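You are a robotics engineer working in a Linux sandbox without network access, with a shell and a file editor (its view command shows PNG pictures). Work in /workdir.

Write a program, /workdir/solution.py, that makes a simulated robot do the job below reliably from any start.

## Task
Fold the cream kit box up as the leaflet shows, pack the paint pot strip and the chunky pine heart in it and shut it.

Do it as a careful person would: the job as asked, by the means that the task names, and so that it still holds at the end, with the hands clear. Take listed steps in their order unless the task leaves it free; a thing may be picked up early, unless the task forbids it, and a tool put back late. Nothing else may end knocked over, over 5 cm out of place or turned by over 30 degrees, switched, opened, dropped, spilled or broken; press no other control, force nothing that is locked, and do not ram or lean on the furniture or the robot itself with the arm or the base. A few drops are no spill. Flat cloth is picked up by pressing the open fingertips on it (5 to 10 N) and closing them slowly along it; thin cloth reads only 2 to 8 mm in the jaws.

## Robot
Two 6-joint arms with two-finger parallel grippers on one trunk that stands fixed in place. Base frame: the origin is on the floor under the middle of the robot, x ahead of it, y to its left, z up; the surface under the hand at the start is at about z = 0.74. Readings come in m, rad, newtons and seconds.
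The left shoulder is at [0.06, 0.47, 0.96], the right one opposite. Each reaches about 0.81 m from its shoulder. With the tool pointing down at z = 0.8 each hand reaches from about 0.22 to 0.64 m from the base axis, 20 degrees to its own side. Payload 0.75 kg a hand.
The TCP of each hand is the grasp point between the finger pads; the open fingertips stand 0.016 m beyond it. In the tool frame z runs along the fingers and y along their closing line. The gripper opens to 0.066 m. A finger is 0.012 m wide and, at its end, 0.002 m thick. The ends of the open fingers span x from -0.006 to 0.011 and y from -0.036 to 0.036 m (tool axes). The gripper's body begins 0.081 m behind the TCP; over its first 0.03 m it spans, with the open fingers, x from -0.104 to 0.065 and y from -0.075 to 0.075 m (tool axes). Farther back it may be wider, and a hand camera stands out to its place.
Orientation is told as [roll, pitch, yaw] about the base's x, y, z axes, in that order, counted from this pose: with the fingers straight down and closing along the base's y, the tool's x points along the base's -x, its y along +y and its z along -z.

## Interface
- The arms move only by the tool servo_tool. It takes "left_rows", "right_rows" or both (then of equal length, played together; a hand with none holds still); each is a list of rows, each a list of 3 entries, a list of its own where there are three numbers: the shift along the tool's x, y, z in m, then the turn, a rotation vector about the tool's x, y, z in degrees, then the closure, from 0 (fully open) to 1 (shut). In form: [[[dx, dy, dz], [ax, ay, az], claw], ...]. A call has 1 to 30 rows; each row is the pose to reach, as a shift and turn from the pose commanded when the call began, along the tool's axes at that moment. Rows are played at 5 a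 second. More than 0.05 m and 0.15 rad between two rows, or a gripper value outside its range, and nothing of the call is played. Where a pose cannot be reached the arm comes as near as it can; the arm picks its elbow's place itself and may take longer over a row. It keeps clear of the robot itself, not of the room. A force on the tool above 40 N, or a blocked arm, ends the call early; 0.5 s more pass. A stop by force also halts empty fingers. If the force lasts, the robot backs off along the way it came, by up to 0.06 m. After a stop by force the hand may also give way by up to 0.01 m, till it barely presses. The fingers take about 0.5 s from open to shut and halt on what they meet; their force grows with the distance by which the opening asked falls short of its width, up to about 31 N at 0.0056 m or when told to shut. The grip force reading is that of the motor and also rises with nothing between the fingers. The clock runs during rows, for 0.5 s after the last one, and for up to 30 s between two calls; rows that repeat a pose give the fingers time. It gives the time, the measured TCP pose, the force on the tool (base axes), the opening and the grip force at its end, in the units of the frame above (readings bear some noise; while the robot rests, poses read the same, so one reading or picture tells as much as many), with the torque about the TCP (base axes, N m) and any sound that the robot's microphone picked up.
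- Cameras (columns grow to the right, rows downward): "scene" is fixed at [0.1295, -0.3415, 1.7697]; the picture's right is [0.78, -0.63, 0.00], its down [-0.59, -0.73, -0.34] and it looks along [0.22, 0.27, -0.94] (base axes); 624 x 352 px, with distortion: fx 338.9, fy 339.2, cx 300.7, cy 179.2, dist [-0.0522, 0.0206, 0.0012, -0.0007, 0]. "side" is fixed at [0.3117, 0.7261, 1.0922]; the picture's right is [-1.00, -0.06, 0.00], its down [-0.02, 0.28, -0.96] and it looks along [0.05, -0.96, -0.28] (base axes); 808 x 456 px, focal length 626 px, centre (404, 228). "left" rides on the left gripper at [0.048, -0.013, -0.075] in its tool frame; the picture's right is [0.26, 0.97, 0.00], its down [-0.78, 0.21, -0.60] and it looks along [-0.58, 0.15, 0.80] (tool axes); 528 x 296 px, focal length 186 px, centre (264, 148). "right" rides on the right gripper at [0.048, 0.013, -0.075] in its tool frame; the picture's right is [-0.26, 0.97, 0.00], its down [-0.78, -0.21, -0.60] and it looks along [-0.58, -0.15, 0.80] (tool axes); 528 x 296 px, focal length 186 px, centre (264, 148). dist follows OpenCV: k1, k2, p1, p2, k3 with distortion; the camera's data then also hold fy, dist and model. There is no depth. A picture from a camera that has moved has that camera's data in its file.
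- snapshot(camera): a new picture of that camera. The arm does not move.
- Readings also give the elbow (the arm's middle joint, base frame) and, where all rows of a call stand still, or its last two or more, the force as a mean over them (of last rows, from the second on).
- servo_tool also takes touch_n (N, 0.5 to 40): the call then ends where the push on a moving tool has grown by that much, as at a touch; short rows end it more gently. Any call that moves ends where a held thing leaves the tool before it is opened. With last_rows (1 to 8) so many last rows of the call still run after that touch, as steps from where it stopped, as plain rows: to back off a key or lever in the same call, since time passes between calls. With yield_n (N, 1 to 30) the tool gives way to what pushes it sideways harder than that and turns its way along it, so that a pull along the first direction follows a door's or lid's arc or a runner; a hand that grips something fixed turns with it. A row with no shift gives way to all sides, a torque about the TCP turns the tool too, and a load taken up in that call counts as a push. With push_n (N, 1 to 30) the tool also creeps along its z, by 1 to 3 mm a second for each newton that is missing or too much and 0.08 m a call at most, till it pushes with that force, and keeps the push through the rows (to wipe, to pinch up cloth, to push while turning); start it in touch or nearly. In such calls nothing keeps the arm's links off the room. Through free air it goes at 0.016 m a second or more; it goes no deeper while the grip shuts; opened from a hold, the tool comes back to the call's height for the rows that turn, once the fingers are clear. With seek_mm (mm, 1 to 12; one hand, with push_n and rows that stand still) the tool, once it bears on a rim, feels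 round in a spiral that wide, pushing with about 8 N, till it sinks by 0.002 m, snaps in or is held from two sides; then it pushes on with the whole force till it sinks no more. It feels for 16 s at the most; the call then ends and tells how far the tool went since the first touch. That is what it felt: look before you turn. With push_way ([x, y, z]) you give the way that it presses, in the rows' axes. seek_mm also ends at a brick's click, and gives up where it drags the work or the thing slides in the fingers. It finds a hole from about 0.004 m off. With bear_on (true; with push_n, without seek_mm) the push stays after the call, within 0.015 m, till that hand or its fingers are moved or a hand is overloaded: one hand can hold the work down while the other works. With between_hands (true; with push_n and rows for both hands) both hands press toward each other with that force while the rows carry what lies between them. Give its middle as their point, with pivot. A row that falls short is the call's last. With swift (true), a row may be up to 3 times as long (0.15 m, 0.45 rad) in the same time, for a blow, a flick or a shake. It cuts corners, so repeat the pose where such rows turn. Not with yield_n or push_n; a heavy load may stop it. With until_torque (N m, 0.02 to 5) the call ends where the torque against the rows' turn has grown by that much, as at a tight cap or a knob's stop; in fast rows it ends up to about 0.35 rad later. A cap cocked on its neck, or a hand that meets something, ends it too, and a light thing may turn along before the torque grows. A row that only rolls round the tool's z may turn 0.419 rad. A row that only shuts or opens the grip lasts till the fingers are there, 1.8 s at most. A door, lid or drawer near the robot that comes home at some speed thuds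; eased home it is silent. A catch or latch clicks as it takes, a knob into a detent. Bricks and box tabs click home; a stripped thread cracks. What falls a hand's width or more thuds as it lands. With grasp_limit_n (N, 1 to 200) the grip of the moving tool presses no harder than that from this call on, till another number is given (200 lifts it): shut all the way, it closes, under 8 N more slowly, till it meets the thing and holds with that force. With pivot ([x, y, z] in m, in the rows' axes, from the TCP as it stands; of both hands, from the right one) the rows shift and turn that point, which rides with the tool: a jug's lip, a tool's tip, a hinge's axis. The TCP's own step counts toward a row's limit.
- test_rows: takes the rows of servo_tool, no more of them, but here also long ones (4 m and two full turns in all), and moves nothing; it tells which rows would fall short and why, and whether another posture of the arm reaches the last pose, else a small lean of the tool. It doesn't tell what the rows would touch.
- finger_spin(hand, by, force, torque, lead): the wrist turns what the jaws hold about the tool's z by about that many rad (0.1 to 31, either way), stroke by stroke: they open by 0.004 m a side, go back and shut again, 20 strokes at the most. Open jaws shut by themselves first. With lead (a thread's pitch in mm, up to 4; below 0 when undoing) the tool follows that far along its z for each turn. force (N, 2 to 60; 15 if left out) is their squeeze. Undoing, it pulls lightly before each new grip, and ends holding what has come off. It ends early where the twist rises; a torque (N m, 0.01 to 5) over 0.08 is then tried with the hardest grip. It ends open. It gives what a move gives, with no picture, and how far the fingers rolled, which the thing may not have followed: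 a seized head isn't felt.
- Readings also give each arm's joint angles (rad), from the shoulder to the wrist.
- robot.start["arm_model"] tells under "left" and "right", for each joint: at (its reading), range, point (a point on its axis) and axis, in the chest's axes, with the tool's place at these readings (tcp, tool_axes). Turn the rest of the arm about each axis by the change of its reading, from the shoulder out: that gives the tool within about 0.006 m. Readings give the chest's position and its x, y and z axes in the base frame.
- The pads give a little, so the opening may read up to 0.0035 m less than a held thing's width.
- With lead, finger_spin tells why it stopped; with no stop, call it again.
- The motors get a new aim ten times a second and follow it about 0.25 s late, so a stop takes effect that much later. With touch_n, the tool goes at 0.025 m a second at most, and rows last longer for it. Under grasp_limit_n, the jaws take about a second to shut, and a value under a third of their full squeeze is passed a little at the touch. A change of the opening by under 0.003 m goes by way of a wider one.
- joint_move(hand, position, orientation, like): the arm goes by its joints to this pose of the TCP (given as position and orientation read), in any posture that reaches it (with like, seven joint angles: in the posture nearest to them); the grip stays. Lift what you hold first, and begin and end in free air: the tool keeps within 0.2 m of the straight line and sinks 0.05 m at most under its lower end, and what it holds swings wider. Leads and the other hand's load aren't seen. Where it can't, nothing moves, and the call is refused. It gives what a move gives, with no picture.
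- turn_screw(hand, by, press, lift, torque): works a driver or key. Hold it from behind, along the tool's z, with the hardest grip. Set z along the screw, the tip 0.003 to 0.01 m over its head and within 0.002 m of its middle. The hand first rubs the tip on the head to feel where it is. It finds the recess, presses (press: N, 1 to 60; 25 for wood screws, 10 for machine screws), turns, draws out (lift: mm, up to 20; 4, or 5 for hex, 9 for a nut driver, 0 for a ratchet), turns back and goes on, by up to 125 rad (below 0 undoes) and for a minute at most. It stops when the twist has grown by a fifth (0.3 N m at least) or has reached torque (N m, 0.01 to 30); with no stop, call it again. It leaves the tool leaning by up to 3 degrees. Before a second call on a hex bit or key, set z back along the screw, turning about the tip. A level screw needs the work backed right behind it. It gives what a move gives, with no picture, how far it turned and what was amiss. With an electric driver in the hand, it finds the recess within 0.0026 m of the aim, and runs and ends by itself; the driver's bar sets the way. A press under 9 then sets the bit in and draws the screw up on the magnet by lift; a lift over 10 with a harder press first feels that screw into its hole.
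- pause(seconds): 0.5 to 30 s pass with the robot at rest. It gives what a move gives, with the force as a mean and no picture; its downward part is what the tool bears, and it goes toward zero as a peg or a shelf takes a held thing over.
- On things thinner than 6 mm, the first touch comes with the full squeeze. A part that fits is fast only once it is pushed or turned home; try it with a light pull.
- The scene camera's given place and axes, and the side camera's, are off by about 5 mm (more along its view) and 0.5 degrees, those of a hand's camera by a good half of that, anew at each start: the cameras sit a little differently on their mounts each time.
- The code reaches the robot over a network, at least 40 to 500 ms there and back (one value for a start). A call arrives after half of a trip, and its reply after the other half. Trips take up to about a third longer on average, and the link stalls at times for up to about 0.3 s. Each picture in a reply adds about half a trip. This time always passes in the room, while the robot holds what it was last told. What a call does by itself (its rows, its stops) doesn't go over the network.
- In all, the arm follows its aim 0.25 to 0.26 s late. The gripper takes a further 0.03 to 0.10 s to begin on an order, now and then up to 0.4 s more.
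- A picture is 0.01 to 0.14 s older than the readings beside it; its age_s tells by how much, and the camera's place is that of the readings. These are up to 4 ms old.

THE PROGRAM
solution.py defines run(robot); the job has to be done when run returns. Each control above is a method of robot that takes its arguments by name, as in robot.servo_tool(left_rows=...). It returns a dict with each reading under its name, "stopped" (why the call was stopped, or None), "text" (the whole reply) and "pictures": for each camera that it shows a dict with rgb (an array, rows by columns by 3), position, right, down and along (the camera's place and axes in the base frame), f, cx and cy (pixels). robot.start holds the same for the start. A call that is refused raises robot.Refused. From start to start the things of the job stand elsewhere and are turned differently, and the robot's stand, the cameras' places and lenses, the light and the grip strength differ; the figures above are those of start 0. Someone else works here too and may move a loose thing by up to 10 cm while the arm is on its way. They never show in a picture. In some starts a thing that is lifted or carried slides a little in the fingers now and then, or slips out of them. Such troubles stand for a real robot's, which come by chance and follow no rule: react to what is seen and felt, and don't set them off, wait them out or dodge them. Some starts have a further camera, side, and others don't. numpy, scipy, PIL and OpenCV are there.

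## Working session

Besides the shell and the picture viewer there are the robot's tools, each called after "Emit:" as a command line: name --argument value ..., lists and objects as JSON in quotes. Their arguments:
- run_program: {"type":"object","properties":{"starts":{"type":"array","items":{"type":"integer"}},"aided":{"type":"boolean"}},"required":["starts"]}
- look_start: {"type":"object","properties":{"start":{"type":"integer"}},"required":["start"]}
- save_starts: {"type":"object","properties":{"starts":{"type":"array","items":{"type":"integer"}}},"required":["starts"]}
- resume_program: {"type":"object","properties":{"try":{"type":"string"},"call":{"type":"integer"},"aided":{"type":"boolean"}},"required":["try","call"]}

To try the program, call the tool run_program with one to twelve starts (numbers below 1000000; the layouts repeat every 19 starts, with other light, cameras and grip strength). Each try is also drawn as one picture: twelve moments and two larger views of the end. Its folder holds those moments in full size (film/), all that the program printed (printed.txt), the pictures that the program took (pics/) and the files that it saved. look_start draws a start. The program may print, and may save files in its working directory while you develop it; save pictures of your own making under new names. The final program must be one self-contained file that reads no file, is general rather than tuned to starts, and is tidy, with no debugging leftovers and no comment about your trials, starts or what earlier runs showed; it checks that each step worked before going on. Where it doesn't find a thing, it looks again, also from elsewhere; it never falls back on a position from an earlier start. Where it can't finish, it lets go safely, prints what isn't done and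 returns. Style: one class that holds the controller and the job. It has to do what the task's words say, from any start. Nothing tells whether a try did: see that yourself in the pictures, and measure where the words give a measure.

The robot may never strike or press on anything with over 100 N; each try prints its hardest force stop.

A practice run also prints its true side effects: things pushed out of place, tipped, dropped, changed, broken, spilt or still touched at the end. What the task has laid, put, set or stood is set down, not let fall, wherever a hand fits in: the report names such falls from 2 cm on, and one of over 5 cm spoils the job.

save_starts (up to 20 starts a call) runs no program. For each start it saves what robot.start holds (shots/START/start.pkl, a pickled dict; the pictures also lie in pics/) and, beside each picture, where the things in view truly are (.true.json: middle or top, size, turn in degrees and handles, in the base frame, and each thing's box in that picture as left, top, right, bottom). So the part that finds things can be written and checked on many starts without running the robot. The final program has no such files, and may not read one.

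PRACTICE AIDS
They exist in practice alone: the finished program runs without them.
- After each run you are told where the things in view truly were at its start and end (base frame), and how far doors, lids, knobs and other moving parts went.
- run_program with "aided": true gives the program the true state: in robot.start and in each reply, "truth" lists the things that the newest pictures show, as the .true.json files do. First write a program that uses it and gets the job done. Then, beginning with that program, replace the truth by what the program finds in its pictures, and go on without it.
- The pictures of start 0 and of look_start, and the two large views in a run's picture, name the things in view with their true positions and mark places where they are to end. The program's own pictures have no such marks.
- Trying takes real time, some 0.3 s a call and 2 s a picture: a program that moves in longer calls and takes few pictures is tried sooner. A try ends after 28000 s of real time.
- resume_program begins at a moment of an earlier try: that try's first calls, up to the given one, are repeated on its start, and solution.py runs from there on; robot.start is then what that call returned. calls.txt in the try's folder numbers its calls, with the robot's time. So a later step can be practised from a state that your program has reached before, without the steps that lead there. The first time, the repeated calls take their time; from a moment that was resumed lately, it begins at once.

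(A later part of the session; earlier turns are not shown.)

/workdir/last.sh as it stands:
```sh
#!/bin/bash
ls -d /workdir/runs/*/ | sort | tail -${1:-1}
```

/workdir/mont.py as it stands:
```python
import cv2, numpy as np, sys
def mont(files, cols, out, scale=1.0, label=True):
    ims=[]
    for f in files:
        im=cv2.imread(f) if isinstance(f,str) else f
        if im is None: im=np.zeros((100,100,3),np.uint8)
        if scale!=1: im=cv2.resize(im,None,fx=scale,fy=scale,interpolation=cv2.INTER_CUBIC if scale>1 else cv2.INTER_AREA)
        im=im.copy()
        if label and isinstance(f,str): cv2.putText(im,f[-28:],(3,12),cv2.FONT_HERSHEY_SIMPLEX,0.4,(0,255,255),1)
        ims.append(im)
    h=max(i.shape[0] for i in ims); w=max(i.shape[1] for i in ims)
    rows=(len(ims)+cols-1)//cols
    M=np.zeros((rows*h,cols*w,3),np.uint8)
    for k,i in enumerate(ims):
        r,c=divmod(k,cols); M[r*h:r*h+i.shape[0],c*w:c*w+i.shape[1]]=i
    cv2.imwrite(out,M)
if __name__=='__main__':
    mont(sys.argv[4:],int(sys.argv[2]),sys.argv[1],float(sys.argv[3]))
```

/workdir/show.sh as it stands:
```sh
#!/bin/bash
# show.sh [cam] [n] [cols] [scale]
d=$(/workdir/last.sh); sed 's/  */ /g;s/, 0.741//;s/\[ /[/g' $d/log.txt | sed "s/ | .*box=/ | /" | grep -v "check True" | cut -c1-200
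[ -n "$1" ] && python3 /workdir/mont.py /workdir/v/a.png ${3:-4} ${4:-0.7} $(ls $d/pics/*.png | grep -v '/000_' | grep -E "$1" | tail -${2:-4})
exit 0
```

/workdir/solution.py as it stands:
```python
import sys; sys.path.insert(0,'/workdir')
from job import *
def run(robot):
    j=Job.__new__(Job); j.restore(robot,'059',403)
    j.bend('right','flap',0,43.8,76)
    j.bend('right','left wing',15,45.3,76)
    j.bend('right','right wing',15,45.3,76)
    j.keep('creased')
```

Emit:
resume_program --try "runs/059_start10" --call 403 --aided true

```text
start 10: the program ran to its end; ended at 1096 s after 213 calls; force stops 1, the hardest at 47 N; side effects: kit box is still touched; picture: runs/061_start10/film.png
truly, at the start (base frame, m): cream kit box middle [0.382, -0.011, 0.741], turned -172.0 degrees; paint pot strip middle [0.355, 0.302, 0.752], turned -99.0 degrees; cream kit box inside top [0.382, -0.012, 0.742], turned -172.0 degrees; chunky pine heart middle [0.459, 0.251, 0.75], turned 147.0 degrees; cream kit box right side middle [0.28, -0.025, 0.741], turned to -0.0 degrees (shut 90.0, open 0.0); cream kit box back wall middle [0.396, -0.117, 0.741], turned to -0.0 degrees (shut 90.0, open 0.0); cream kit box right back ear middle [0.295, -0.13, 0.741], turned to 0.0 degrees (shut 90.0, open 0.0); cream kit box front wall middle [0.367, 0.095, 0.741], turned to -0.0 degrees (shut 90.0, open 0.0); cream kit box inner wall middle [0.359, 0.152, 0.741], turned to -0.0 degrees (shut 90.0, open 0.0); cream kit box right front ear middle [0.266, 0.081, 0.741], turned to -0.0 degrees (shut 90.0, open 0.0); cream kit box left side middle [0.484, 0.003, 0.741], turned to -0.0 degrees (shut 90.0, open 0.0); cream kit box wall top middle [0.363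, 0.124, 0.741], turned to -0.0 degrees (shut 90.0, open 0.0); cream kit box left back ear middle [0.498, -0.102, 0.741], turned to 0.0 degrees (shut 90.0, open 0.0); cream kit box left front ear middle [0.469, 0.109, 0.741], turned to -0.0 degrees (shut 90.0, open 0.0); cream kit box lid middle [0.41, -0.218, 0.741], turned to 0.0 degrees (shut 90.0, open 0.0); blue sock middle [0.549, 0.345, 0.744], its own corners (two of the hem, then the upper outer ends) [[0.408, 0.382, 0.745], [0.541, 0.279, 0.745], [0.701, 0.352, 0.746], [0.674, 0.402, 0.747]], the middle of its top edge [0.521, 0.35, 0.741], 100% lying open
truly, at the end (base frame, m): cream kit box middle [0.362, 0.038, 0.741], turned 161.0 degrees; paint pot strip middle [0.355, 0.302, 0.752], turned -99.0 degrees; cream kit box inside top [0.361, 0.036, 0.742], turned 161.0 degrees; chunky pine heart middle [0.459, 0.251, 0.75], turned 147.0 degrees; cream kit box left side middle [0.434, 0.013, 0.768], turned to 89.2 degrees (shut 90.0, open 0.0); cream kit box left back ear middle [0.381, -0.056, 0.768], turned to 80.2 degrees (shut 90.0, open 0.0); cream kit box back wall middle [0.327, -0.064, 0.741], turned to 0.0 degrees (shut 90.0, open 0.0); cream kit box right back ear middle [0.289, -0.025, 0.768], turned to 80.2 degrees (shut 90.0, open 0.0); cream kit box right side middle [0.289, 0.062, 0.768], turned to 89.2 degrees (shut 90.0, open 0.0); cream kit box inner wall middle [0.386, 0.108, 0.768], turned to 89.8 degrees (shut 90.0, open 0.0); cream kit box right lid wing middle [0.205, -0.134, 0.741], turned to 0.6 degrees (shut 90.0, open 0.0); cream kit box front wall middle [0.388, 0.114, 0.768], turned to 89.5 degrees (shut 90.0, open 0.0); cream kit box wall top middle [0.387, 0.111, 0.794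], turned to 89.5 degrees (shut 90.0, open 0.0); cream kit box lid middle [0.294, -0.161, 0.741], turned to -0.0 degrees (shut 90.0, open 0.0); cream kit box lid flap middle [0.267, -0.239, 0.762], turned to 71.4 degrees (shut 90.0, open 0.0); cream kit box left lid wing middle [0.374, -0.192, 0.757], turned to 49.7 degrees (shut 90.0, open 0.0)
truly, parts that move: cream kit box right side turns from 90 (shut) to 0 (open) degrees: -0 at the start, -0 to 89.4 on the way, 89.2 at the end; cream kit box back wall turns from 90 (shut) to 0 (open) degrees: -0 at the start, -0.1 to 0.1 on the way, 0 at the end; cream kit box right back ear turns from 90 (shut) to 0 (open) degrees: 0 at the start, 0 to 81 on the way, 80.2 at the end; cream kit box front wall turns from 90 (shut) to 0 (open) degrees: -0 at the start, -0 to 89.5 on the way, 89.5 at the end; cream kit box inner wall turns from 90 (shut) to 0 (open) degrees: -0 at the start, -0 to 89.8 on the way, 89.8 at the end; cream kit box right front ear turns from 90 (shut) to 0 (open) degrees: -0 at the start, -0 to -0 on the way, -0 at the end; cream kit box left side turns from 90 (shut) to 0 (open) degrees: -0 at the start, -0 to 89.4 on the way, 89.2 at the end; cream kit box wall top turns from 90 (shut) to 0 (open) degrees: -0 at the start, -0 to 90.5 on the way, 89.5 at the end
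```

```bash
cd /workdir; ./show.sh | sed -E 's/ (Rs|Ls|Rf|Lf|Rb|Lb|front|ridge|inner)=[0-9]+//g' | grep -vE " shut in | down in"
```

```text
[409 791] up in [-19.5 0.8] out [21.3 30.9] tilt 36.4 F [6. 26.] 50.7 2.2 flap=70 box=369,0,178
[410 792] REPLY stopped in row 2 (right the force on the tool passed its limit at 47 N (the readings are from after the stop); the
[411 792] left flap=33 box=369,0,178
[417 804] up in [-13.4 2.9] out [-12.1 3.8] tilt 35.5 F [5. 2.] 1.6 19.6 flap=125 box=370,9,178
[419 807] left flap=67 box=371,10,179
[424 816] swept 145 25 in [-39. 0.7] out [-16. 10.9] tilt 23.8 F [7. 11.] 25.2 0.0 flap=125 box=372,18,179
[426 819] left flap=70 box=373,20,179
[431 828] swept 145 26 in [-39.9 0.9] out [-15.9 11.5] tilt 23.9 F [7. 10.] 26.3 0.1 flap=127 box=374,28,179
[433 830] left flap=72 box=374,31,180
[439 846] up in [-9.1 0.9] out [30.3 29.8] tilt 36.3 F [4. 5.] 48.8 0.1 flap=72 box=374,31,179
[441 849] left flap=72 box=374,31,179
[447 862] up in [-7.5 1.1] out [31.1 29.3] tilt 36.1 F [4. 5.] 47.8 0.0 Lw=1 flap=72 box=374,31,179
[449 866] left Lw=1 flap=72 box=374,31,179
[455 878] up in [-7.6 1.1] out [30.2 28.9] tilt 36.2 F [3. 6.] 46.9 0.1 Lw=11 flap=72 box=374,31,178
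[457 882] left Lw=11 flap=72 box=374,31,178
[463 893] up in [-11.4 5.4] out [2.6 15.2] tilt 35.0 F [0. 1.] 17.1 0.1 Lw=12 flap=72 box=374,30,177
[465 896] left Lw=12 flap=72 box=374,30,177
[471 909] up in [-16.9 1.2] out [12.4 22.1] tilt 35.5 F [2. 4.] 36.0 0.0 Lw=26 flap=72 box=373,31,173
[473 912] left Lw=26 flap=72 box=372,31,173
[479 924] up in [-20.1 1.2] out [12.1 24.5] tilt 36.0 F [3. 15.] 39.7 3.6 Lw=59 flap=72 box=369,32,169
[481 927] left Lw=32 flap=72 box=369,33,169
[487 938] up in [-19.6 1.2] out [0.1 15.4] tilt 35.8 F [1. 12.] 24.3 2.7 Lw=94 flap=72 box=367,34,165
[489 941] left Lw=50 flap=72 box=365,34,165
[494 951] swept 145 20 in [-32. 1.] out [-14.2 9.1] tilt 24.4 F [5. 14.] 19.5 0.0 Rw=1 Lw=88 flap=72 box=362,39,159
[496 954] left Lw=50 flap=72 box=361,38,161
[497 957] REPLY right hand out of reach, row 7 (row 7: the arm would meet the robot's body; short by 0.024 m and 0.017 rad)
[500 960] REPLY right hand out of reach, row 1 (row 1: the arm would meet the robot's body; short by 0.021 m and 0.017 rad)
[502 962] REPLY right hand out of reach, row 1 (row 1: the arm would meet the robot's body; short by 0.008 m and 0.035 rad)
[504 964] REPLY right hand out of reach, row 1 (row 1: the arm would meet the robot's body; short by 0.009 m and 0.035 rad)
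[506 967] REPLY right hand out of reach, row 1 (row 1: the arm would meet the robot's body; short by 0.005 m and 0.017 rad)
[508 968] up in [-8.7 88.5] out [41.5 86.1] tilt -2.6 F [1. -1.] 50.3 0.1 Lw=50 flap=72 box=361,38,161
[509 972] REPLY right hand out of reach, row 14 (row 14: the arm would meet the robot's body; short by 0.005 m and 0.052 rad)
[511 973] left Lw=50 flap=72 box=361,38,161
[512 975] REPLY right hand out of reach, row 5 (row 5: the arm would meet the robot's body; short by 0.029 m and 0.035 rad)
[515 978] REPLY right hand out of reach, row 1 (row 1: the arm would meet the robot's body; short by 0.022 m and 0.017 rad)
[517 980] REPLY right hand out of reach, row 1 (row 1: the arm would meet the robot's body; short by 0.011 m and 0.035 rad)
[519 982] REPLY right hand out of reach, row 1 (row 1: the arm would meet the robot's body; short by 0.011 m and 0.035 rad)
[521 985] REPLY right hand out of reach, row 1 (row 1: the arm would meet the robot's body; short by 0.009 m and 0.035 rad)
[523 986] up in [8.6 92.9] out [48.1 91.8] tilt -1.7 F [0. 1.] 39.5 0.0 Lw=50 flap=72 box=362,38,161
[524 990] REPLY right hand out of reach, row 13 (row 13: the arm would meet the robot's body; short by 0.01 m and 0.07 rad)
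[526 991] left Lw=50 flap=72 box=362,38,161
[527 993] REPLY right hand out of reach, row 5 (row 5: the arm would meet the robot's body; short by 0.029 m and 0.035 rad)
[530 996] REPLY right hand out of reach, row 1 (row 1: the arm would meet the robot's body; short by 0.023 m and 0.017 rad)
[532 998] REPLY right hand out of reach, row 1 (row 1: the arm would meet the robot's body; short by 0.009 m and 0.035 rad)
[534 1000] REPLY right hand out of reach, row 1 (row 1: the arm would meet the robot's body; short by 0.012 m and 0.035 rad)
[536 1003] REPLY right hand out of reach, row 1 (row 1: the arm would meet the robot's body; short by 0.01 m and 0.035 rad)
[538 1004] up in [19.9 92.5] out [52. 91.9] tilt -1.1 F [1. -0.] 32.1 0.0 Lw=50 flap=72 box=362,38,161
[539 1008] REPLY right hand out of reach, row 13 (row 13: the arm would meet the robot's body; short by 0.011 m and 0.07 rad)
[541 1008] left Lw=50 flap=72 box=362,38,161
[542 1011] REPLY right hand out of reach, row 5 (row 5: the arm would meet the robot's body; short by 0.029 m and 0.035 rad)
[545 1014] REPLY right hand out of reach, row 1 (row 1: the arm would meet the robot's body; short by 0.023 m and 0.017 rad)
[547 1016] REPLY right hand out of reach, row 1 (row 1: the arm would meet the robot's body; short by 0.009 m and 0.035 rad)
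[549 1018] REPLY right hand out of reach, row 1 (row 1: the arm would meet the robot's body; short by 0.012 m and 0.035 rad)
[551 1020] REPLY right hand out of reach, row 1 (row 1: the arm would meet the robot's body; short by 0.011 m and 0.035 rad)
[553 1021] up in [18.6 92.7] out [51.4 91.8] tilt -1.7 F [-1. -0.] 32.8 0.1 Lw=50 flap=72 box=362,38,161
[554 1025] REPLY right hand out of reach, row 13 (row 13: the arm would meet the robot's body; short by 0.01 m and 0.07 rad)
[556 1026] left Lw=50 flap=72 box=362,38,161
[557 1028] REPLY right hand out of reach, row 5 (row 5: the arm would meet the robot's body; short by 0.031 m and 0.035 rad)
[560 1031] REPLY right hand out of reach, row 1 (row 1: the arm would meet the robot's body; short by 0.023 m and 0.017 rad)
[562 1033] REPLY right hand out of reach, row 1 (row 1: the arm would meet the robot's body; short by 0.009 m and 0.035 rad)
[564 1035] REPLY right hand out of reach, row 1 (row 1: the arm would meet the robot's body; short by 0.012 m and 0.035 rad)
[566 1037] REPLY right hand out of reach, row 1 (row 1: the arm would meet the robot's body; short by 0.012 m and 0.035 rad)
[568 1038] up in [17.6 92.6] out [50.7 91.8] tilt -1.5 F [0. -1.] 33.1 0.1 Lw=50 flap=72 box=362,38,161
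[569 1042] REPLY right hand out of reach, row 13 (row 13: the arm would meet the robot's body; short by 0.01 m and 0.07 rad)
[571 1043] left Lw=50 flap=72 box=362,38,161
[572 1045] REPLY right hand out of reach, row 5 (row 5: the arm would meet the robot's body; short by 0.028 m and 0.035 rad)
[575 1048] REPLY right hand out of reach, row 1 (row 1: the arm would meet the robot's body; short by 0.023 m and 0.017 rad)
[577 1050] REPLY right hand out of reach, row 1 (row 1: the arm would meet the robot's body; short by 0.01 m and 0.035 rad)
[579 1053] REPLY right hand out of reach, row 1 (row 1: the arm would meet the robot's body; short by 0.012 m and 0.035 rad)
[581 1055] REPLY right hand out of reach, row 1 (row 1: the arm would meet the robot's body; short by 0.011 m and 0.035 rad)
[583 1056] up in [18. 92.6] out [51. 91.7] tilt -1.5 F [1. 1.] 33.0 0.0 Lw=50 flap=72 box=362,38,161
[584 1060] REPLY right hand out of reach, row 13 (row 13: the arm would meet the robot's body; short by 0.01 m and 0.07 rad)
[586 1061] left Lw=50 flap=72 box=362,38,161
[587 1064] REPLY right hand out of reach, row 5 (row 5: the arm would meet the robot's body; short by 0.028 m and 0.035 rad)
[590 1066] REPLY right hand out of reach, row 1 (row 1: the arm would meet the robot's body; short by 0.023 m and 0.017 rad)
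[592 1068] REPLY right hand out of reach, row 1 (row 1: the arm would meet the robot's body; short by 0.009 m and 0.035 rad)
[594 1071] REPLY right hand out of reach, row 1 (row 1: the arm would meet the robot's body; short by 0.013 m and 0.035 rad)
[596 1073] REPLY right hand out of reach, row 1 (row 1: the arm would meet the robot's body; short by 0.011 m and 0.035 rad)
[598 1074] up in [20.7 92.3] out [51.8 91.6] tilt -1.3 F [-1. 1.] 31.1 0.0 Lw=50 flap=72 box=362,38,161
[599 1078] REPLY right hand out of reach, row 13 (row 13: the arm would meet the robot's body; short by 0.013 m and 0.087 rad)
[601 1078] left Lw=50 flap=71 box=362,38,161
[602 1081] REPLY right hand out of reach, row 5 (row 5: the arm would meet the robot's body; short by 0.029 m and 0.035 rad)
[605 1084] REPLY right hand out of reach, row 1 (row 1: the arm would meet the robot's body; short by 0.022 m and 0.017 rad)
[607 1086] REPLY right hand out of reach, row 1 (row 1: the arm would meet the robot's body; short by 0.009 m and 0.035 rad)
[609 1088] REPLY right hand out of reach, row 1 (row 1: the arm would meet the robot's body; short by 0.012 m and 0.035 rad)
[611 1090] REPLY right hand out of reach, row 1 (row 1: the arm would meet the robot's body; short by 0.011 m and 0.035 rad)
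[613 1091] up in [18.2 92.7] out [51.7 91.8] tilt -1.7 F [-1. 1.] 33.6 0.0 Lw=50 flap=71 box=362,38,161
[614 1095] REPLY right hand out of reach, row 13 (row 13: the arm would meet the robot's body; short by 0.01 m and 0.07 rad)
[616 1096] left Lw=50 flap=71 box=362,38,161
[616 1096] KEEP creased
```

```bash
cd /workdir; ls; wc -l core.py see.py job.py dev.py solution.py; ls runs | tail -5
```

```text
__pycache__
cal.pkl
core.py
dev.py
err10.pkl
exp_pinch.py
fold.py
geo.py
job.py
last.sh
lib.py
mont.py
pics
runs
see.py
shots
show.sh
solution.py
start0
t.py
t2.py
t3.py
t4.py
t5.py
t6.py
t7.py
t8.py
t9.py
v
vis.py
  187 core.py
  293 see.py
  333 job.py
   60 dev.py
    8 solution.py
  881 total
057_start10
058_start10
059_start10
060_start10
061_start10
```

```bash
cd /workdir; cat core.py job.py
```

```text
import re
import numpy as np
from scipy.spatial.transform import Rotation

HANDS = ("left", "right")
JOINTS = [0, 1, 3, 4, 5, 6]
DOWN = np.diag([-1.0, 1.0, -1.0])
TIP = np.array([0.003, 0, 0.0175])
GAP = 0.066
PLAY = np.radians([0.14, 0.8, 0.48, 0.1, 0.22, 0.2])
SAG = np.radians(0.128)
GIVE = np.radians([0.85, 0.25, 0.22, 0.6, 0.4, 1.2])


def unit(v):
    v = np.asarray(v, float)
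    return v / np.linalg.norm(v)


def turn(w):
    """Rotation matrix of a rotation vector."""
    a = np.sqrt(w[0] ** 2 + w[1] ** 2 + w[2] ** 2)
    if a < 1e-12:
        return np.eye(3)
    k = np.array([[0, -w[2], w[1]], [w[2], 0, -w[0]], [-w[1], w[0], 0]]) / a
    return np.eye(3) + np.sin(a) * k + (1 - np.cos(a)) * k @ k


def about(axis, degrees):
    return turn(unit(axis) * np.radians(degrees))


def rotvec(R):
    return Rotation.from_matrix(R).as_rotvec()


class Core:
    def __init__(self, robot):
        self.robot = robot
        self.now = {k: v for k, v in robot.start.items() if k != "pictures"}
        self.arm = {}
        chest = np.array(robot.start["chest position"])
        for hand in HANDS:
            m = robot.start["arm_model"][hand]
            self.arm[hand] = dict(
                at=np.array(m["at"])[JOINTS], range=np.array(m["range"])[JOINTS],
                point=np.array(m["point"])[JOINTS] + chest, axis=[unit(m["axis"][j]) for j in JOINTS],
                tcp=np.array(m["tcp"]) + chest, axes=Rotation.from_matrix(np.array(m["tool_axes"]).T).as_matrix())
        self.error = {h: np.zeros(15) for h in HANDS}
        self.aim = {h: self.arm[h]["at"].copy() for h in HANDS}
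        self.lead = {h: np.zeros(6) for h in HANDS}
        self.sent = {h: self.reading(h) for h in HANDS}
        self.claw = {h: 0.0 for h in HANDS}
        self.load = {h: np.zeros(6) for h in HANDS}
        self.bent = {h: self.aim[h].copy() for h in HANDS}

    def chain(self, hand, q):
        arm = self.arm[hand]
        R, t, points, axes = np.eye(3), np.zeros(3), [], []
        for point, axis, angle in zip(arm["point"], arm["axis"], q - arm["at"]):
            points.append(R @ point + t)
            axes.append(R @ axis)
            R = R @ turn(axis * angle)
            t = points[-1] - R @ point
        return R @ arm["tcp"] + t, R @ arm["axes"], np.array(points), np.array(axes)

    def inverse(self, hand, p, R, q):
        low, high = self.arm[hand]["range"].T
        for _ in range(40):
            at, facing, points, axes = self.chain(hand, q)
            miss = np.r_[p - at, 0.2 * rotvec(R @ facing.T)]
            if np.linalg.norm(miss) < 2e-5:
                break
            J = np.hstack([np.cross(axes, at - points), 0.2 * axes]).T
            step = np.linalg.solve(J.T @ J + 2e-5 * np.eye(6), J.T @ miss)
            q = np.clip(q + step * min(1, 0.3 / np.abs(step).max()), low + 0.02, high - 0.02)
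        return q, np.linalg.norm(miss)

    def sag(self, hand, q):
        """How far the arm's own weight bends each joint."""
        p, R, points, axes = self.chain(hand, q)
        loads = [(1, 0.8, 0.3 * points[1] + 0.7 * points[2]), (2, 0.35, (points[2] + points[3]) / 2),
                 (3, 0.4, (points[3] + points[4]) / 2), (5, 0.67, p - 0.118 * R[:, 2])]
        return SAG * np.array([sum(np.cross(at - points[i], [0, 0, -9.81 * kg]) @ axes[i] for link, kg, at in loads if link >= i)
                               for i in range(6)])

    def reading(self, hand):
        return (np.array(self.now[hand + "_position"]),
                Rotation.from_euler("xyz", self.now[hand + "_orientation"]).as_matrix() @ DOWN)

    def joints(self, hand):
        return self.inverse(hand, *self.reading(hand), np.array(self.now[hand + "_joint angles"])[JOINTS])[0]

    def tip(self, hand, q=None):
        p, R = self.chain(hand, (self.joints(hand) if q is None else q) + self.error[hand][:6])[:2]
        return p + R @ TIP + self.error[hand][6:9], R

    def solve(self, hand, p, R, q=None):
        offset = self.error[hand][:6]
        q, miss = self.inverse(hand, p - R @ TIP - self.error[hand][6:9], R, (self.aim[hand] if q is None else q) + offset)
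        return q - offset, miss

    def route(self, hand, ways, step=0.03, swing=0.1, pace=0.34):
        """Joint rows along straight legs through (place, axes, closure, wrench); None keeps what is."""
        q, claw, load = self.aim[hand], self.claw[hand], self.load[hand]
        p, R = self.tip(hand, q)
        rows = []
        for way in ways:
            p1, R1, claw1, load1 = [a if a is not None else b for a, b in zip((*way, None, None, None), (p, R, claw, load))]
            w = rotvec(R.T @ R1)
            n = int(max(np.linalg.norm(p1 - p) / step, np.linalg.norm(w) / swing, abs(claw1 - claw) / pace,
                        np.linalg.norm(load1 - load) / 8) + 0.999) or 1
            for t in np.arange(1, n + 1) / n:
                q, miss = self.solve(hand, p + (p1 - p) * t, R @ turn(w * t), q)
                if miss > 0.002:
                    self.note("short", hand, np.round(p + (p1 - p) * t, 3), round(miss, 4), np.round(np.degrees(q)))
                rows.append((q, claw + (claw1 - claw) * t, load + (load1 - load) * t))
            p, R, claw, load = np.array(p1), R1, claw1, load1
        if claw != self.claw[hand] and len(rows) > 1:
            claws = [self.claw[hand]] + [row[1] for row in rows]
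            rows = [(q, claw, load) for (q, _, load), claw in zip(rows + rows[-1:], claws)]
        return rows

    def command(self, hand, q, claw, load):
        """The pose to ask for, so that the soft arm gets to q and pushes with the wrench load."""
        p, R, points, axes = self.chain(hand, q)
        bent = q + GIVE * (np.hstack([np.cross(axes, p + R @ TIP - points), axes]) @ load)
        self.lead[hand] = np.clip(self.lead[hand] + 4 * (bent - self.bent[hand]), -PLAY, PLAY)
        self.aim[hand], self.bent[hand], self.claw[hand], self.load[hand] = q, bent, claw, load
        return self.chain(hand, bent + self.lead[hand] - self.sag(hand, q))[:2]

    def play(self, routes, slips=False, **options):
        """Plays the routes of one or both hands together; tells whether they ran to their end."""
        claws = {hand: self.claw[hand] for hand in routes}
        steps = [{hand: (*self.command(hand, *rows[min(i, len(rows) - 1)]), rows[min(i, len(rows) - 1)][1]) for hand, rows in routes.items()}
                 for i in range(max(len(rows) for rows in routes.values()))]
        while steps:
            last, sent = {hand: (*self.sent[hand], claws[hand]) for hand in routes}, []
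            while steps and len(sent) < 30:
                spins = {h: rotvec(last[h][1].T @ steps[0][h][1]) for h in routes}
                parts = int(max(max(np.linalg.norm(steps[0][h][0] - last[h][0]) / 0.049, np.linalg.norm(spins[h]) / 0.148) for h in routes)) + 1
                last = steps.pop(0) if parts == 1 else {h: (p + (steps[0][h][0] - p) / parts, R @ turn(spins[h] / parts), claw + (steps[0][h][2] - claw) / parts)
                                                        for h, (p, R, claw) in last.items()}
                sent.append(last)
            call = {}
            for hand in routes:
                p0, R0 = self.sent[hand]
                call[hand + "_rows"] = [[(R0.T @ (p - p0)).tolist(), np.degrees(rotvec(R0.T @ R)).tolist(), float(np.clip(claw, 0, 1))]
                                        for p, R, claw in [step[hand] for step in sent]]
                self.sent[hand], claws[hand] = last[hand][:2], last[hand][2]
            reply = self.call("servo_tool", **call, **options)
            if any("out of reach" in key for key in reply):
                for hand in routes:
                    self.jump(hand, self.joints(hand))
                return False
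            if reply["stopped"]:
                row = re.search(r"stopped in row (\d+)", reply["text"])
                if slips and row and "held thing" in reply["text"]:
                    steps = sent[int(row[1]) - 1:] + steps
                    for hand in routes:
                        self.sent[hand], claws[hand] = self.reading(hand), steps[0][hand][2]
                    continue
                for hand in routes:
                    self.rest(hand, self.reading(hand), self.joints(hand))
                return False
        return True

    def rest(self, hand, pose, q):
        self.sent[hand], self.aim[hand], self.bent[hand] = pose, q, q
        self.lead[hand], self.load[hand] = np.zeros(6), np.zeros(6)

    def call(self, name, **arguments):
        reply = getattr(self.robot, name)(**arguments)
        self.now.update(reply)
        return reply

    def move(self, hand, *ways, step=0.03, swing=0.1, pace=0.34, **options):
        return self.play({hand: self.route(hand, ways, step, swing, pace)}, **options)

    def jump(self, hand, q):
        p, R = self.chain(hand, q - self.sag(hand, q))[:2]
        self.call("joint_move", hand=hand, position=p.tolist(), orientation=Rotation.from_matrix(R @ DOWN).as_euler("xyz").tolist(),
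                  like=np.insert(q, 2, 0).tolist())
        self.rest(hand, (p, R), q)

    def note(self, *a):
        pass
from dev import *
SIDE = {"left": 1, "right": -1}
sind = lambda a: np.sin(np.radians(a))
cosd = lambda a: np.cos(np.radians(a))


def facing(hand, spin=0, lean=0, pitch=0):
    """Tool axes: spun so that the camera is toward the other hand at 90, the wrist leaning to the own side and back."""
    return about(Y, -pitch) @ about(X, -SIDE[hand] * lean) @ about(Z, SIDE[hand] * spin) @ DOWN


class Job(Dev, See, Core):
    def __init__(self, robot):
        super().__init__(robot)
        self.mount, self.sights, self.fingers = {}, [], {}

    def both(self, ways, **options):
        return self.play({hand: self.route(hand, legs, 0.04, 0.12) for hand, legs in ways.items()}, **options)

    def aside(self, hand):
        return np.array([0.3, 0.36 * SIDE[hand], 0.96]), facing(hand, 20), 0, np.zeros(6)

    def begin(self):
        for hand in HANDS:
            self.fingers[hand] = self.find_fingers(hand, self.look(hand, self.robot.start["pictures"][hand]))
            self.error[hand][9:] = self.fingers[hand][0]
            self.jump(hand, self.joints(hand))
        self.both({hand: [self.aside(hand)] for hand in HANDS})
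        self.box, score = self.match_blank(View(self.call("snapshot", camera="scene")["pictures"]["scene"]))

    def study(self, hand, y, poses):
        for spin, lean, pitch, x, out, z in poses:
            self.both({hand: [(np.array([x, y + SIDE[hand] * out, TABLE + z]), facing(hand, spin, lean, pitch), 0)]})
            ok = self.sight(hand, self.look(hand))
            self.note("sight", hand, ok, self.fit)
        self.calibrate()
        self.note("cal", self.believed(), self.angles(), "rms", self.fit[0][30:].std().round(2), np.round(self.error[hand] * np.r_[[57.3] * 6, [1000] * 6, [57.3] * 3], 1))

    def spot(self, x, y, z=0, panel="floor"):
        """The base frame place of a point of the box, given in mm on a panel of the drawing and above its inner face."""
        R, t = frames(self.box)[panel]
        return t + R @ np.array([x, y, z + 1]) / 1000

    def upright(self, hand, spin=0, lean=0, pitch=0):
        return about(Z, self.box["yaw"] - 180) @ facing(hand, spin, lean, pitch)

    def touch(self, hand, force=4):
        """From just above a surface, presses on it with this force and no more."""
        p, R = self.tip(hand, self.aim[hand])
        self.move(hand, (p, R, None, np.r_[-4 * Z, 0, 0, 0]))
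        p[2] = self.tip(hand)[0][2]
        self.move(hand, (p, R, None, np.r_[-force * Z, 0, 0, 0]))

    def hold_down(self, hand, at, R, claw=0.0, force=20):
        """Sets both fingertips on the card and presses."""
        at = at + Z * 0.005 * abs(R[2, 0])
        self.go(**{hand: (at + 0.03 * Z, R, claw)})
        self.move(hand, (at,), step=0.008)
        self.touch(hand, force)
        self.stat("hold", hand)

    def let_up(self, hand, by=0.04):
        p = self.tip(hand, self.aim[hand])[0]
        self.move(hand, (p + 0.002 * Z, None, None, np.zeros(6)), (p + 0.012 * Z,), (p + by * Z,))

    def drag(self, hand, x, y, yaw):
        p, R = self.tip(hand)
        spin = about(Z, yaw - self.box["yaw"])
        goal = np.array([x, y, 0]) + spin @ (p - [self.box["x"], self.box["y"], 0])
        aim = np.r_[goal[:2], self.tip(hand, self.aim[hand])[0][2]]
        for _ in range(4):
            self.move(hand, (aim, spin @ R), step=0.012, swing=0.05)
            miss = (goal - self.tip(hand)[0]) * [1, 1, 0]
            if np.linalg.norm(miss) < 0.003:
                break
            aim = aim + miss * min(1, 0.015 / np.linalg.norm(miss))
        self.stat("dragged", hand)
        self.move(hand, (np.r_[self.tip(hand)[0][:2], aim[2]],))
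        self.box.update(x=x, y=y, yaw=yaw); self.told=None

    def check(self, hands, doubts={}, reaches=(14, 8, 4, 2)):
        views = [self.look(hand) for hand in hands]
        self.cheat()
        ok = self.locate(views, {"x": 0.01, "y": 0.01, "yaw": 3, **doubts}, reaches) or True
        self.note("check", ok, self.fit, self.believed(), "|", self.angles())
        return ok

    def crease(self, name, along, R):
        """Gives the pose of a hand by where one fingertip is, in mm out from the panel's crease and above the card."""
        panel = PANELS[name]
        B, t = frames(self.box)["floor"]
        out = B @ panel["way"]
        origin = t + B @ (panel["at"] + along / 1000 * np.abs(np.cross(Z, panel["way"]))) + Z * (CARD / 2 + 0.005 * abs(R[2, 0]))

        def pose(finger, u, z, gap=66, tilt=0, force=0, pull=0):
            arm = (cosd(tilt) * out + sind(tilt) * Z) * finger * gap / 2000
            push = -force * Z - pull * out
            return origin + (u * out + z * Z) / 1000 - arm, about(np.cross(out, Z), tilt) @ R, 1 - gap / 66, np.r_[push, np.cross(arm, push)]
        self.st = lambda tag, hand: self.tips(tag, hand, origin, out)
        return pose

    def tips(self, tag, hand, origin, out):
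        p, R = self.tip(hand)
        y = R[:, 1] * np.sign(R[:, 1] @ out)
        M = np.array([out, Z])
        g = self.now[hand + "_opening"]
        self.note(tag, "in", mm(M @ (p - y * g / 2 - origin)), "out", mm(M @ (p + y * g / 2 - origin)), f"tilt {np.degrees(np.arcsin(y[2])):.1f}",
                  "F", np.round(M @ self.now[hand + "_wrist_force"]), mm(g), self.now[hand + "_grip_force"], self.angles())

    def posture(self, hand, p, R):
        """The arm's joints for a pose, with the wrist in its usual posture."""
        shoulder = self.arm[hand]["point"][0]
        waist = SIDE[hand] * -np.arctan2(p[1] - shoulder[1], p[0] - shoulder[0])
        found = [self.solve(hand, p, R, np.array([waist, 0.4, 1.7, 0, 0.9, roll])) for roll in (-2, 0, 2)]
        return min(found, key=lambda f: 1000 * f[1] + abs(f[0][3]))

    def strain(self, hand, ways):
        """How hard the arm finds these poses, one after the other."""
        q, miss = self.posture(hand, *ways[0][:2])
        cost = 1000 * miss + 0.1 * abs(q[5])
        for way in ways[1:]:
            last, (q, miss) = q, self.solve(hand, *way[:2], q)
            cost += 1000 * miss + 0.1 * abs(q - last).max() + 10 * max(abs(q[5]) - 2.9, 0)
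        return cost

    def travel(self, hand, way, height=0.09):
        """The rows that take a hand up, across by its joints and down to a pose."""
        p, R = self.tip(hand, self.aim[hand])
        rows = self.route(hand, [(np.r_[p[:2], max(p[2], TABLE + height)], R, None, np.zeros(6))], 0.04)
        over = np.r_[way[0][:2], max(way[0][2], TABLE + height)]
        start, end = rows[-1][0], self.posture(hand, over, way[1])[0]
        n = int(max(np.linalg.norm(over - p) / 0.04, abs(end - start).max() / 0.13, 2)) + 1
        for t in np.arange(1, n + 1) / n:
            q = start + (end - start) * t
            at, facing = self.tip(hand, q)
            if at[2] < TABLE + height:
                q = self.solve(hand, np.r_[at[:2], TABLE + height], facing, q)[0]
            rows.append((q, self.claw[hand] + (way[2] - self.claw[hand]) * t, np.zeros(6)))
        n = int((over[2] - way[0][2]) / 0.025) + 1
        for t in np.arange(1, n + 1) / n:
            rows.append((self.solve(hand, over + (way[0] - over) * t, way[1], rows[-1][0])[0], way[2], np.zeros(6)))
        return rows

    def go(self, **ways):
        return self.play({hand: self.travel(hand, way) for hand, way in ways.items()})

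    def shift(self, hand, x, y, yaw=180):
        for _ in range(3):
            if np.hypot(x - self.box["x"], y - self.box["y"]) < 0.006 and abs(yaw - self.box["yaw"]) < 2:
                break
            self.hold_down(hand, self.spot(0, -30 * SIDE[hand]), self.upright(hand, 0), force=8)
            self.drag(hand, x, y, yaw)
            self.let_up(hand, 0.08)
            self.check([hand])
            self.note("shifted", self.believed(), self.fit)

    def felt(self, hand, name, finger):
        """Where a fingertip is, in mm out from the panel's crease and above the card, and the opening."""
        panel = PANELS[name]
        B, t = frames(self.box)["floor"]
        out = B @ panel["way"]
        p, R = self.tip(hand)
        gap = self.now[hand + "_opening"]
        at = p + finger * R[:, 1] * np.sign(R[:, 1] @ out) * gap / 2 - t - B @ panel["at"]
        return 1000 * at @ out, 1000 * at[2] - 1, 1000 * gap

    def straddle(self, hand, name, along, d, gap, tilt, top, force, first=None):
        """Sets one fingertip on the card, d mm inside a crease, with the other one beyond the panel's edge."""
        first = first or d - 3
        spin = 90 if PANELS[name]["way"][0] else 0
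        spin = min((spin, spin - 180, spin + 180), key=lambda spin: self.strain(
            hand, [self.crease(name, along, self.upright(hand, spin))(-1, -d, 0, 60, t) for t in np.linspace(tilt, top, 4)]))
        self.go(**{hand: self.crease(name, along, self.upright(hand, spin))(-1, -first, 70, gap, tilt)})
        assert self.check([hand])
        pose = self.crease(name, along, self.upright(hand, spin))
        self.play({hand: self.route(hand, [pose(-1, -first, 25, gap, tilt), pose(-1, -d + 3, 10, gap, tilt)], 0.02)
                   + [self.route(hand, [pose(-1, -d, z, gap, tilt, f)])[-1] for z, f in ((5, 0), (1, 0), (0, force / 2), (0, force))]})
        self.st(f"{name} {self.box.get(name, 0):.0f} d={d:.0f} {spin} down", hand)
        return pose

    def let_go(self, hand, name, pose, top):
        u, z, gap = self.felt(hand, name, -1)
        self.claw[hand] = 1 - gap / 66
        self.move(hand, pose(-1, u, z + 3, gap, top), pose(-1, u, z + 12, min(gap + 10, 66), top - 5), pose(-1, u + 6, 70, 66, 0),
                  pace=0.2, grasp_limit_n=200, slips=True)
        assert self.check([hand])
        self.note("left", self.angles())

    def swing(self, hand, name, along, L, angle, tilt):
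        """One pad gets under the raised edge and carries the panel round its crease."""
        def path(pose, a):
            def at(a, out=0, up=0):
                lean = min(a, 90 - tilt)
                u, z = L * cosd(lean) - 13 * sind(tilt), max(L * sind(lean) - 13 * cosd(tilt), 4)
                return pose(1, u * cosd(a - lean) - z * sind(a - lean) + out, u * sind(a - lean) + z * cosd(a - lean) + up, 66, -tilt)
            rest = 0.6 * (angle - 12)
            return ([at(a, 12, 45), at(a, 12)], [at(b) for b in np.linspace(a, angle, 14)],
                    [at(b) for b in np.linspace(angle, rest - 6, 7)[1:]] + [at(rest - 6, 10, 10), at(rest - 6, 10, 45)])
        spin = 90 if PANELS[name]["way"][0] else 0
        spin = min((spin, spin - 180, spin + 180), key=lambda spin: self.strain(
            hand, path(self.crease(name, along, self.upright(hand, spin)), self.angle(name))[1][::4]))
        down, over, back = path(self.crease(name, along, self.upright(hand, spin)), self.angle(name))
        self.go(**{hand: down[0]})
        self.move(hand, down[1], *over, step=0.015)
        self.shot(hand)
        self.st(f"swung {angle:.0f} {spin}", hand)
        self.move(hand, *back, step=0.015)
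        assert self.check([hand])
        self.note("left", self.angles())

    def angle(self, name):
        return self.box.get(name, 0) + (self.box.get("ridge", 0) if name == "inner" else 0)

    def pinch(self, hand, name, along, L, top=38, N=17, pull=3):
        a = self.angle(name)
        flat = a < 2.5
        d = min(5, 61 - L) if flat else 61 - L * cosd(a)
        t0 = -2.0 if flat else -1.0 if a < 8 else 0
        pose = self.straddle(hand, name, along, d, min(66, L + d + 6), t0, top, N)
        u, z, gap = self.felt(hand, name, -1)
        width = L * cosd(a) - u
        if flat:
            for tight in (width - 2.5, width - 5.7):
                self.move(hand, (*pose(-1, u, z, width, t0)[:2], 1 - tight / 66, pose(-1, u, z, width, t0, N, pull)[3]), pace=0.07)
                if self.now[hand + "_grip_force"] > 4:
                    break
        else:
            way = pose(-1, u, z, width, t0, N, pull)
            self.play({hand: [(self.solve(hand, *way[:2])[0], 1, way[3])] * 4}, grasp_limit_n=5)
        self.st("shut", hand)
        u, z, gap = self.felt(hand, name, -1)
        ways = []
        for t in np.arange(t0 + 1, top, 1.5 if flat else 2.5):
            rise = L * sind(a)
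            shrink = 0 if flat else (np.sqrt(L * L - (rise - u * sind(t)) ** 2) - u * cosd(t)) - (L * cosd(a) - u)
            ways.append(pose(-1, u, z + 2 * sind(t), gap + shrink, t, N, pull))
        self.move(hand, *[(p, R, None, load) for p, R, _, load in ways])
        self.shot(hand)
        self.st("up", hand)
        self.let_go(hand, name, pose, top)

    def sweep(self, hand, name, along, L, angle, top=24, N=13, pull=3):
        a = self.angle(name)
        d = min(62 - L * cosd(a), 0.95 * L)
        pose = self.straddle(hand, name, along, d, 66, 2, top, N)
        u, z, gap = self.felt(hand, name, -1)
        z += 2 * sind(top)
        angle = min(angle, 87 + top + np.degrees(np.arcsin(min(-u * cosd(top) / L, 1))))
        end = (-u * sind(angle) + z * cosd(angle)) / sind(angle - top) - 1
        self.move(hand, *[pose(-1, u, z, min(0.65 * L - u * cosd(t), 62), t, N, pull) for t in np.linspace(2, top, 3)],
                  pose(-1, u, z, end, top, N, pull), pace=0.08)
        self.shot(hand)
        self.st(f"swept {angle:.0f} {end:.0f}", hand)
        self.let_go(hand, name, pose, top)

    def bend(self, hand, name, along, L, rest):
        for _ in range(8):
            a = self.angle(name)
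            if a > rest - 4:
                return
            if a < 40:
                self.pinch(hand, name, along, L)
            else:
                self.sweep(hand, name, along, L, 18 + rest / 0.6)

    def hold_floor(self, hand):
        self.hold_down(hand, self.spot(0, -118 * SIDE[hand]), self.upright(hand, 90, 15), claw=0.6, force=10)

    def fold_ear(self, hand, name, rest):
        """Takes the ear by its top edge and turns it about its crease."""
        panel, side = PANELS[name], PANELS[name]["parent"]

        def pose(angle, flip, up=0, gap=0):
            B, t = frames({**self.box, side: 85, name: angle})[name]
            top = B @ PANELS[side]["way"]
            at = t + B @ (PANELS[side]["at"] + PANELS[side]["way"] * (0.039 + up / 1000) + panel["way"] * 0.11)
            return at + 0.003 * np.cross(flip * B[:, 2], -top), np.array([np.cross(flip * B[:, 2], -top), flip * B[:, 2], -top]).T, 1 - gap / 66

        first, end = self.box.get(name, 0), 14 + rest / 0.6
        turns = np.linspace(first, end, 12)
        flip = min((1, -1), key=lambda flip: self.strain(hand, [pose(a, flip) for a in turns]) + max(-pose(a, flip)[1][0, 0] for a in turns))
        self.go(**{hand: pose(first, flip, 45, 40)})
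        assert self.check([hand])
        self.move(hand, pose(first, flip, 0, 40), step=0.02)
        self.move(hand, pose(first, flip), pace=0.15)
        self.stat("grip", hand)
        self.move(hand, *[pose(a, flip) for a in turns[1:]], swing=0.13)
        self.shot(hand)
        self.stat("ear", hand)
        self.move(hand, *[pose(a, flip) for a in np.linspace(end, rest, 6)[1:]], swing=0.13)
        self.move(hand, pose(rest, flip, 0, 30), pose(rest, flip, 60, 66), pace=0.15)
        assert self.check([hand])
        self.note("left", self.angles())
        assert self.box[name] > rest - 15

    def raise_front(self):
        """Lifts the front wall by the inner wall, which stands up from its end."""
        pose = self.crease("front", 0, self.upright("left"))
        self.go(left=pose(0, 60, 35, 40))
        self.move("left", pose(0, 58.3, 35, 0), pace=0.15)
        self.st("gripped", "left")
        ways = []
        for a in np.linspace(0, 66, 9)[1:]:
            tilt = 0.25 * a
            ways.append(pose(0, 58.3 * cosd(a) - 36 * sind(tilt), 58.3 * sind(a) + 36 * cosd(tilt) - 1, 0, tilt))
        self.move("left", *ways)
        self.shot("left")
        self.st("raised", "left")
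        self.move("left", pose(0, 30, 88, 50, 10), pose(0, 35, 105, 66), pace=0.15)
        self.shot("left")
        self.st("raised", "left")

    def roll_front(self):
        """One pad scoops the front wall upright; then the other finger folds the inner wall down against it."""
        pose = self.crease("front", 0, self.upright("left"))
        self.move("left", pose(-1, 50, 110, 66, -45), pose(1, 46 + 45, 10 + 45, 66, -45), pose(1, 46, 10, 66, -45), step=0.02)
        self.move("left", *[pose(1, 48 * cosd(a), 48 * sind(a), 66, -45) for a in np.linspace(20, 90, 8)])
        self.shot("left")
        self.st("upright", "left")
        ways = []
        for low, u, z in ((46, 31, 74), (36, 34, 59), (28, 34, 47), (26, 28, 35), (26, 17, 28), (26, 7, 25)):
            ways.append(pose(1, 1, low, np.hypot(u + 1, z - low), -np.degrees(np.arctan2(z - low, u + 1))))
        for way in ways:
            self.move("left", way, pace=0.1, step=0.008)
            self.shot("left")
            self.st("clamp", "left")
        self.move("left", pose(1, 12, 26, 34), pose(1, 12, 90, 34))
        self.shot("left", "scene")
        self.st("free", "left")


POSES = [(0, 0, -20, 0.30, 0, 0.16), (60, 20, 0, 0.34, 0.02, 0.12), (95, 0, 20, 0.40, 0.10, 0.10), (105, 25, 0, 0.36, 0.03, 0.11),
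         (-60, 10, 0, 0.31, 0.12, 0.12), (-90, 30, -10, 0.33, 0.0, 0.09), (0, 30, 10, 0.33, 0.0, 0.09)]
```

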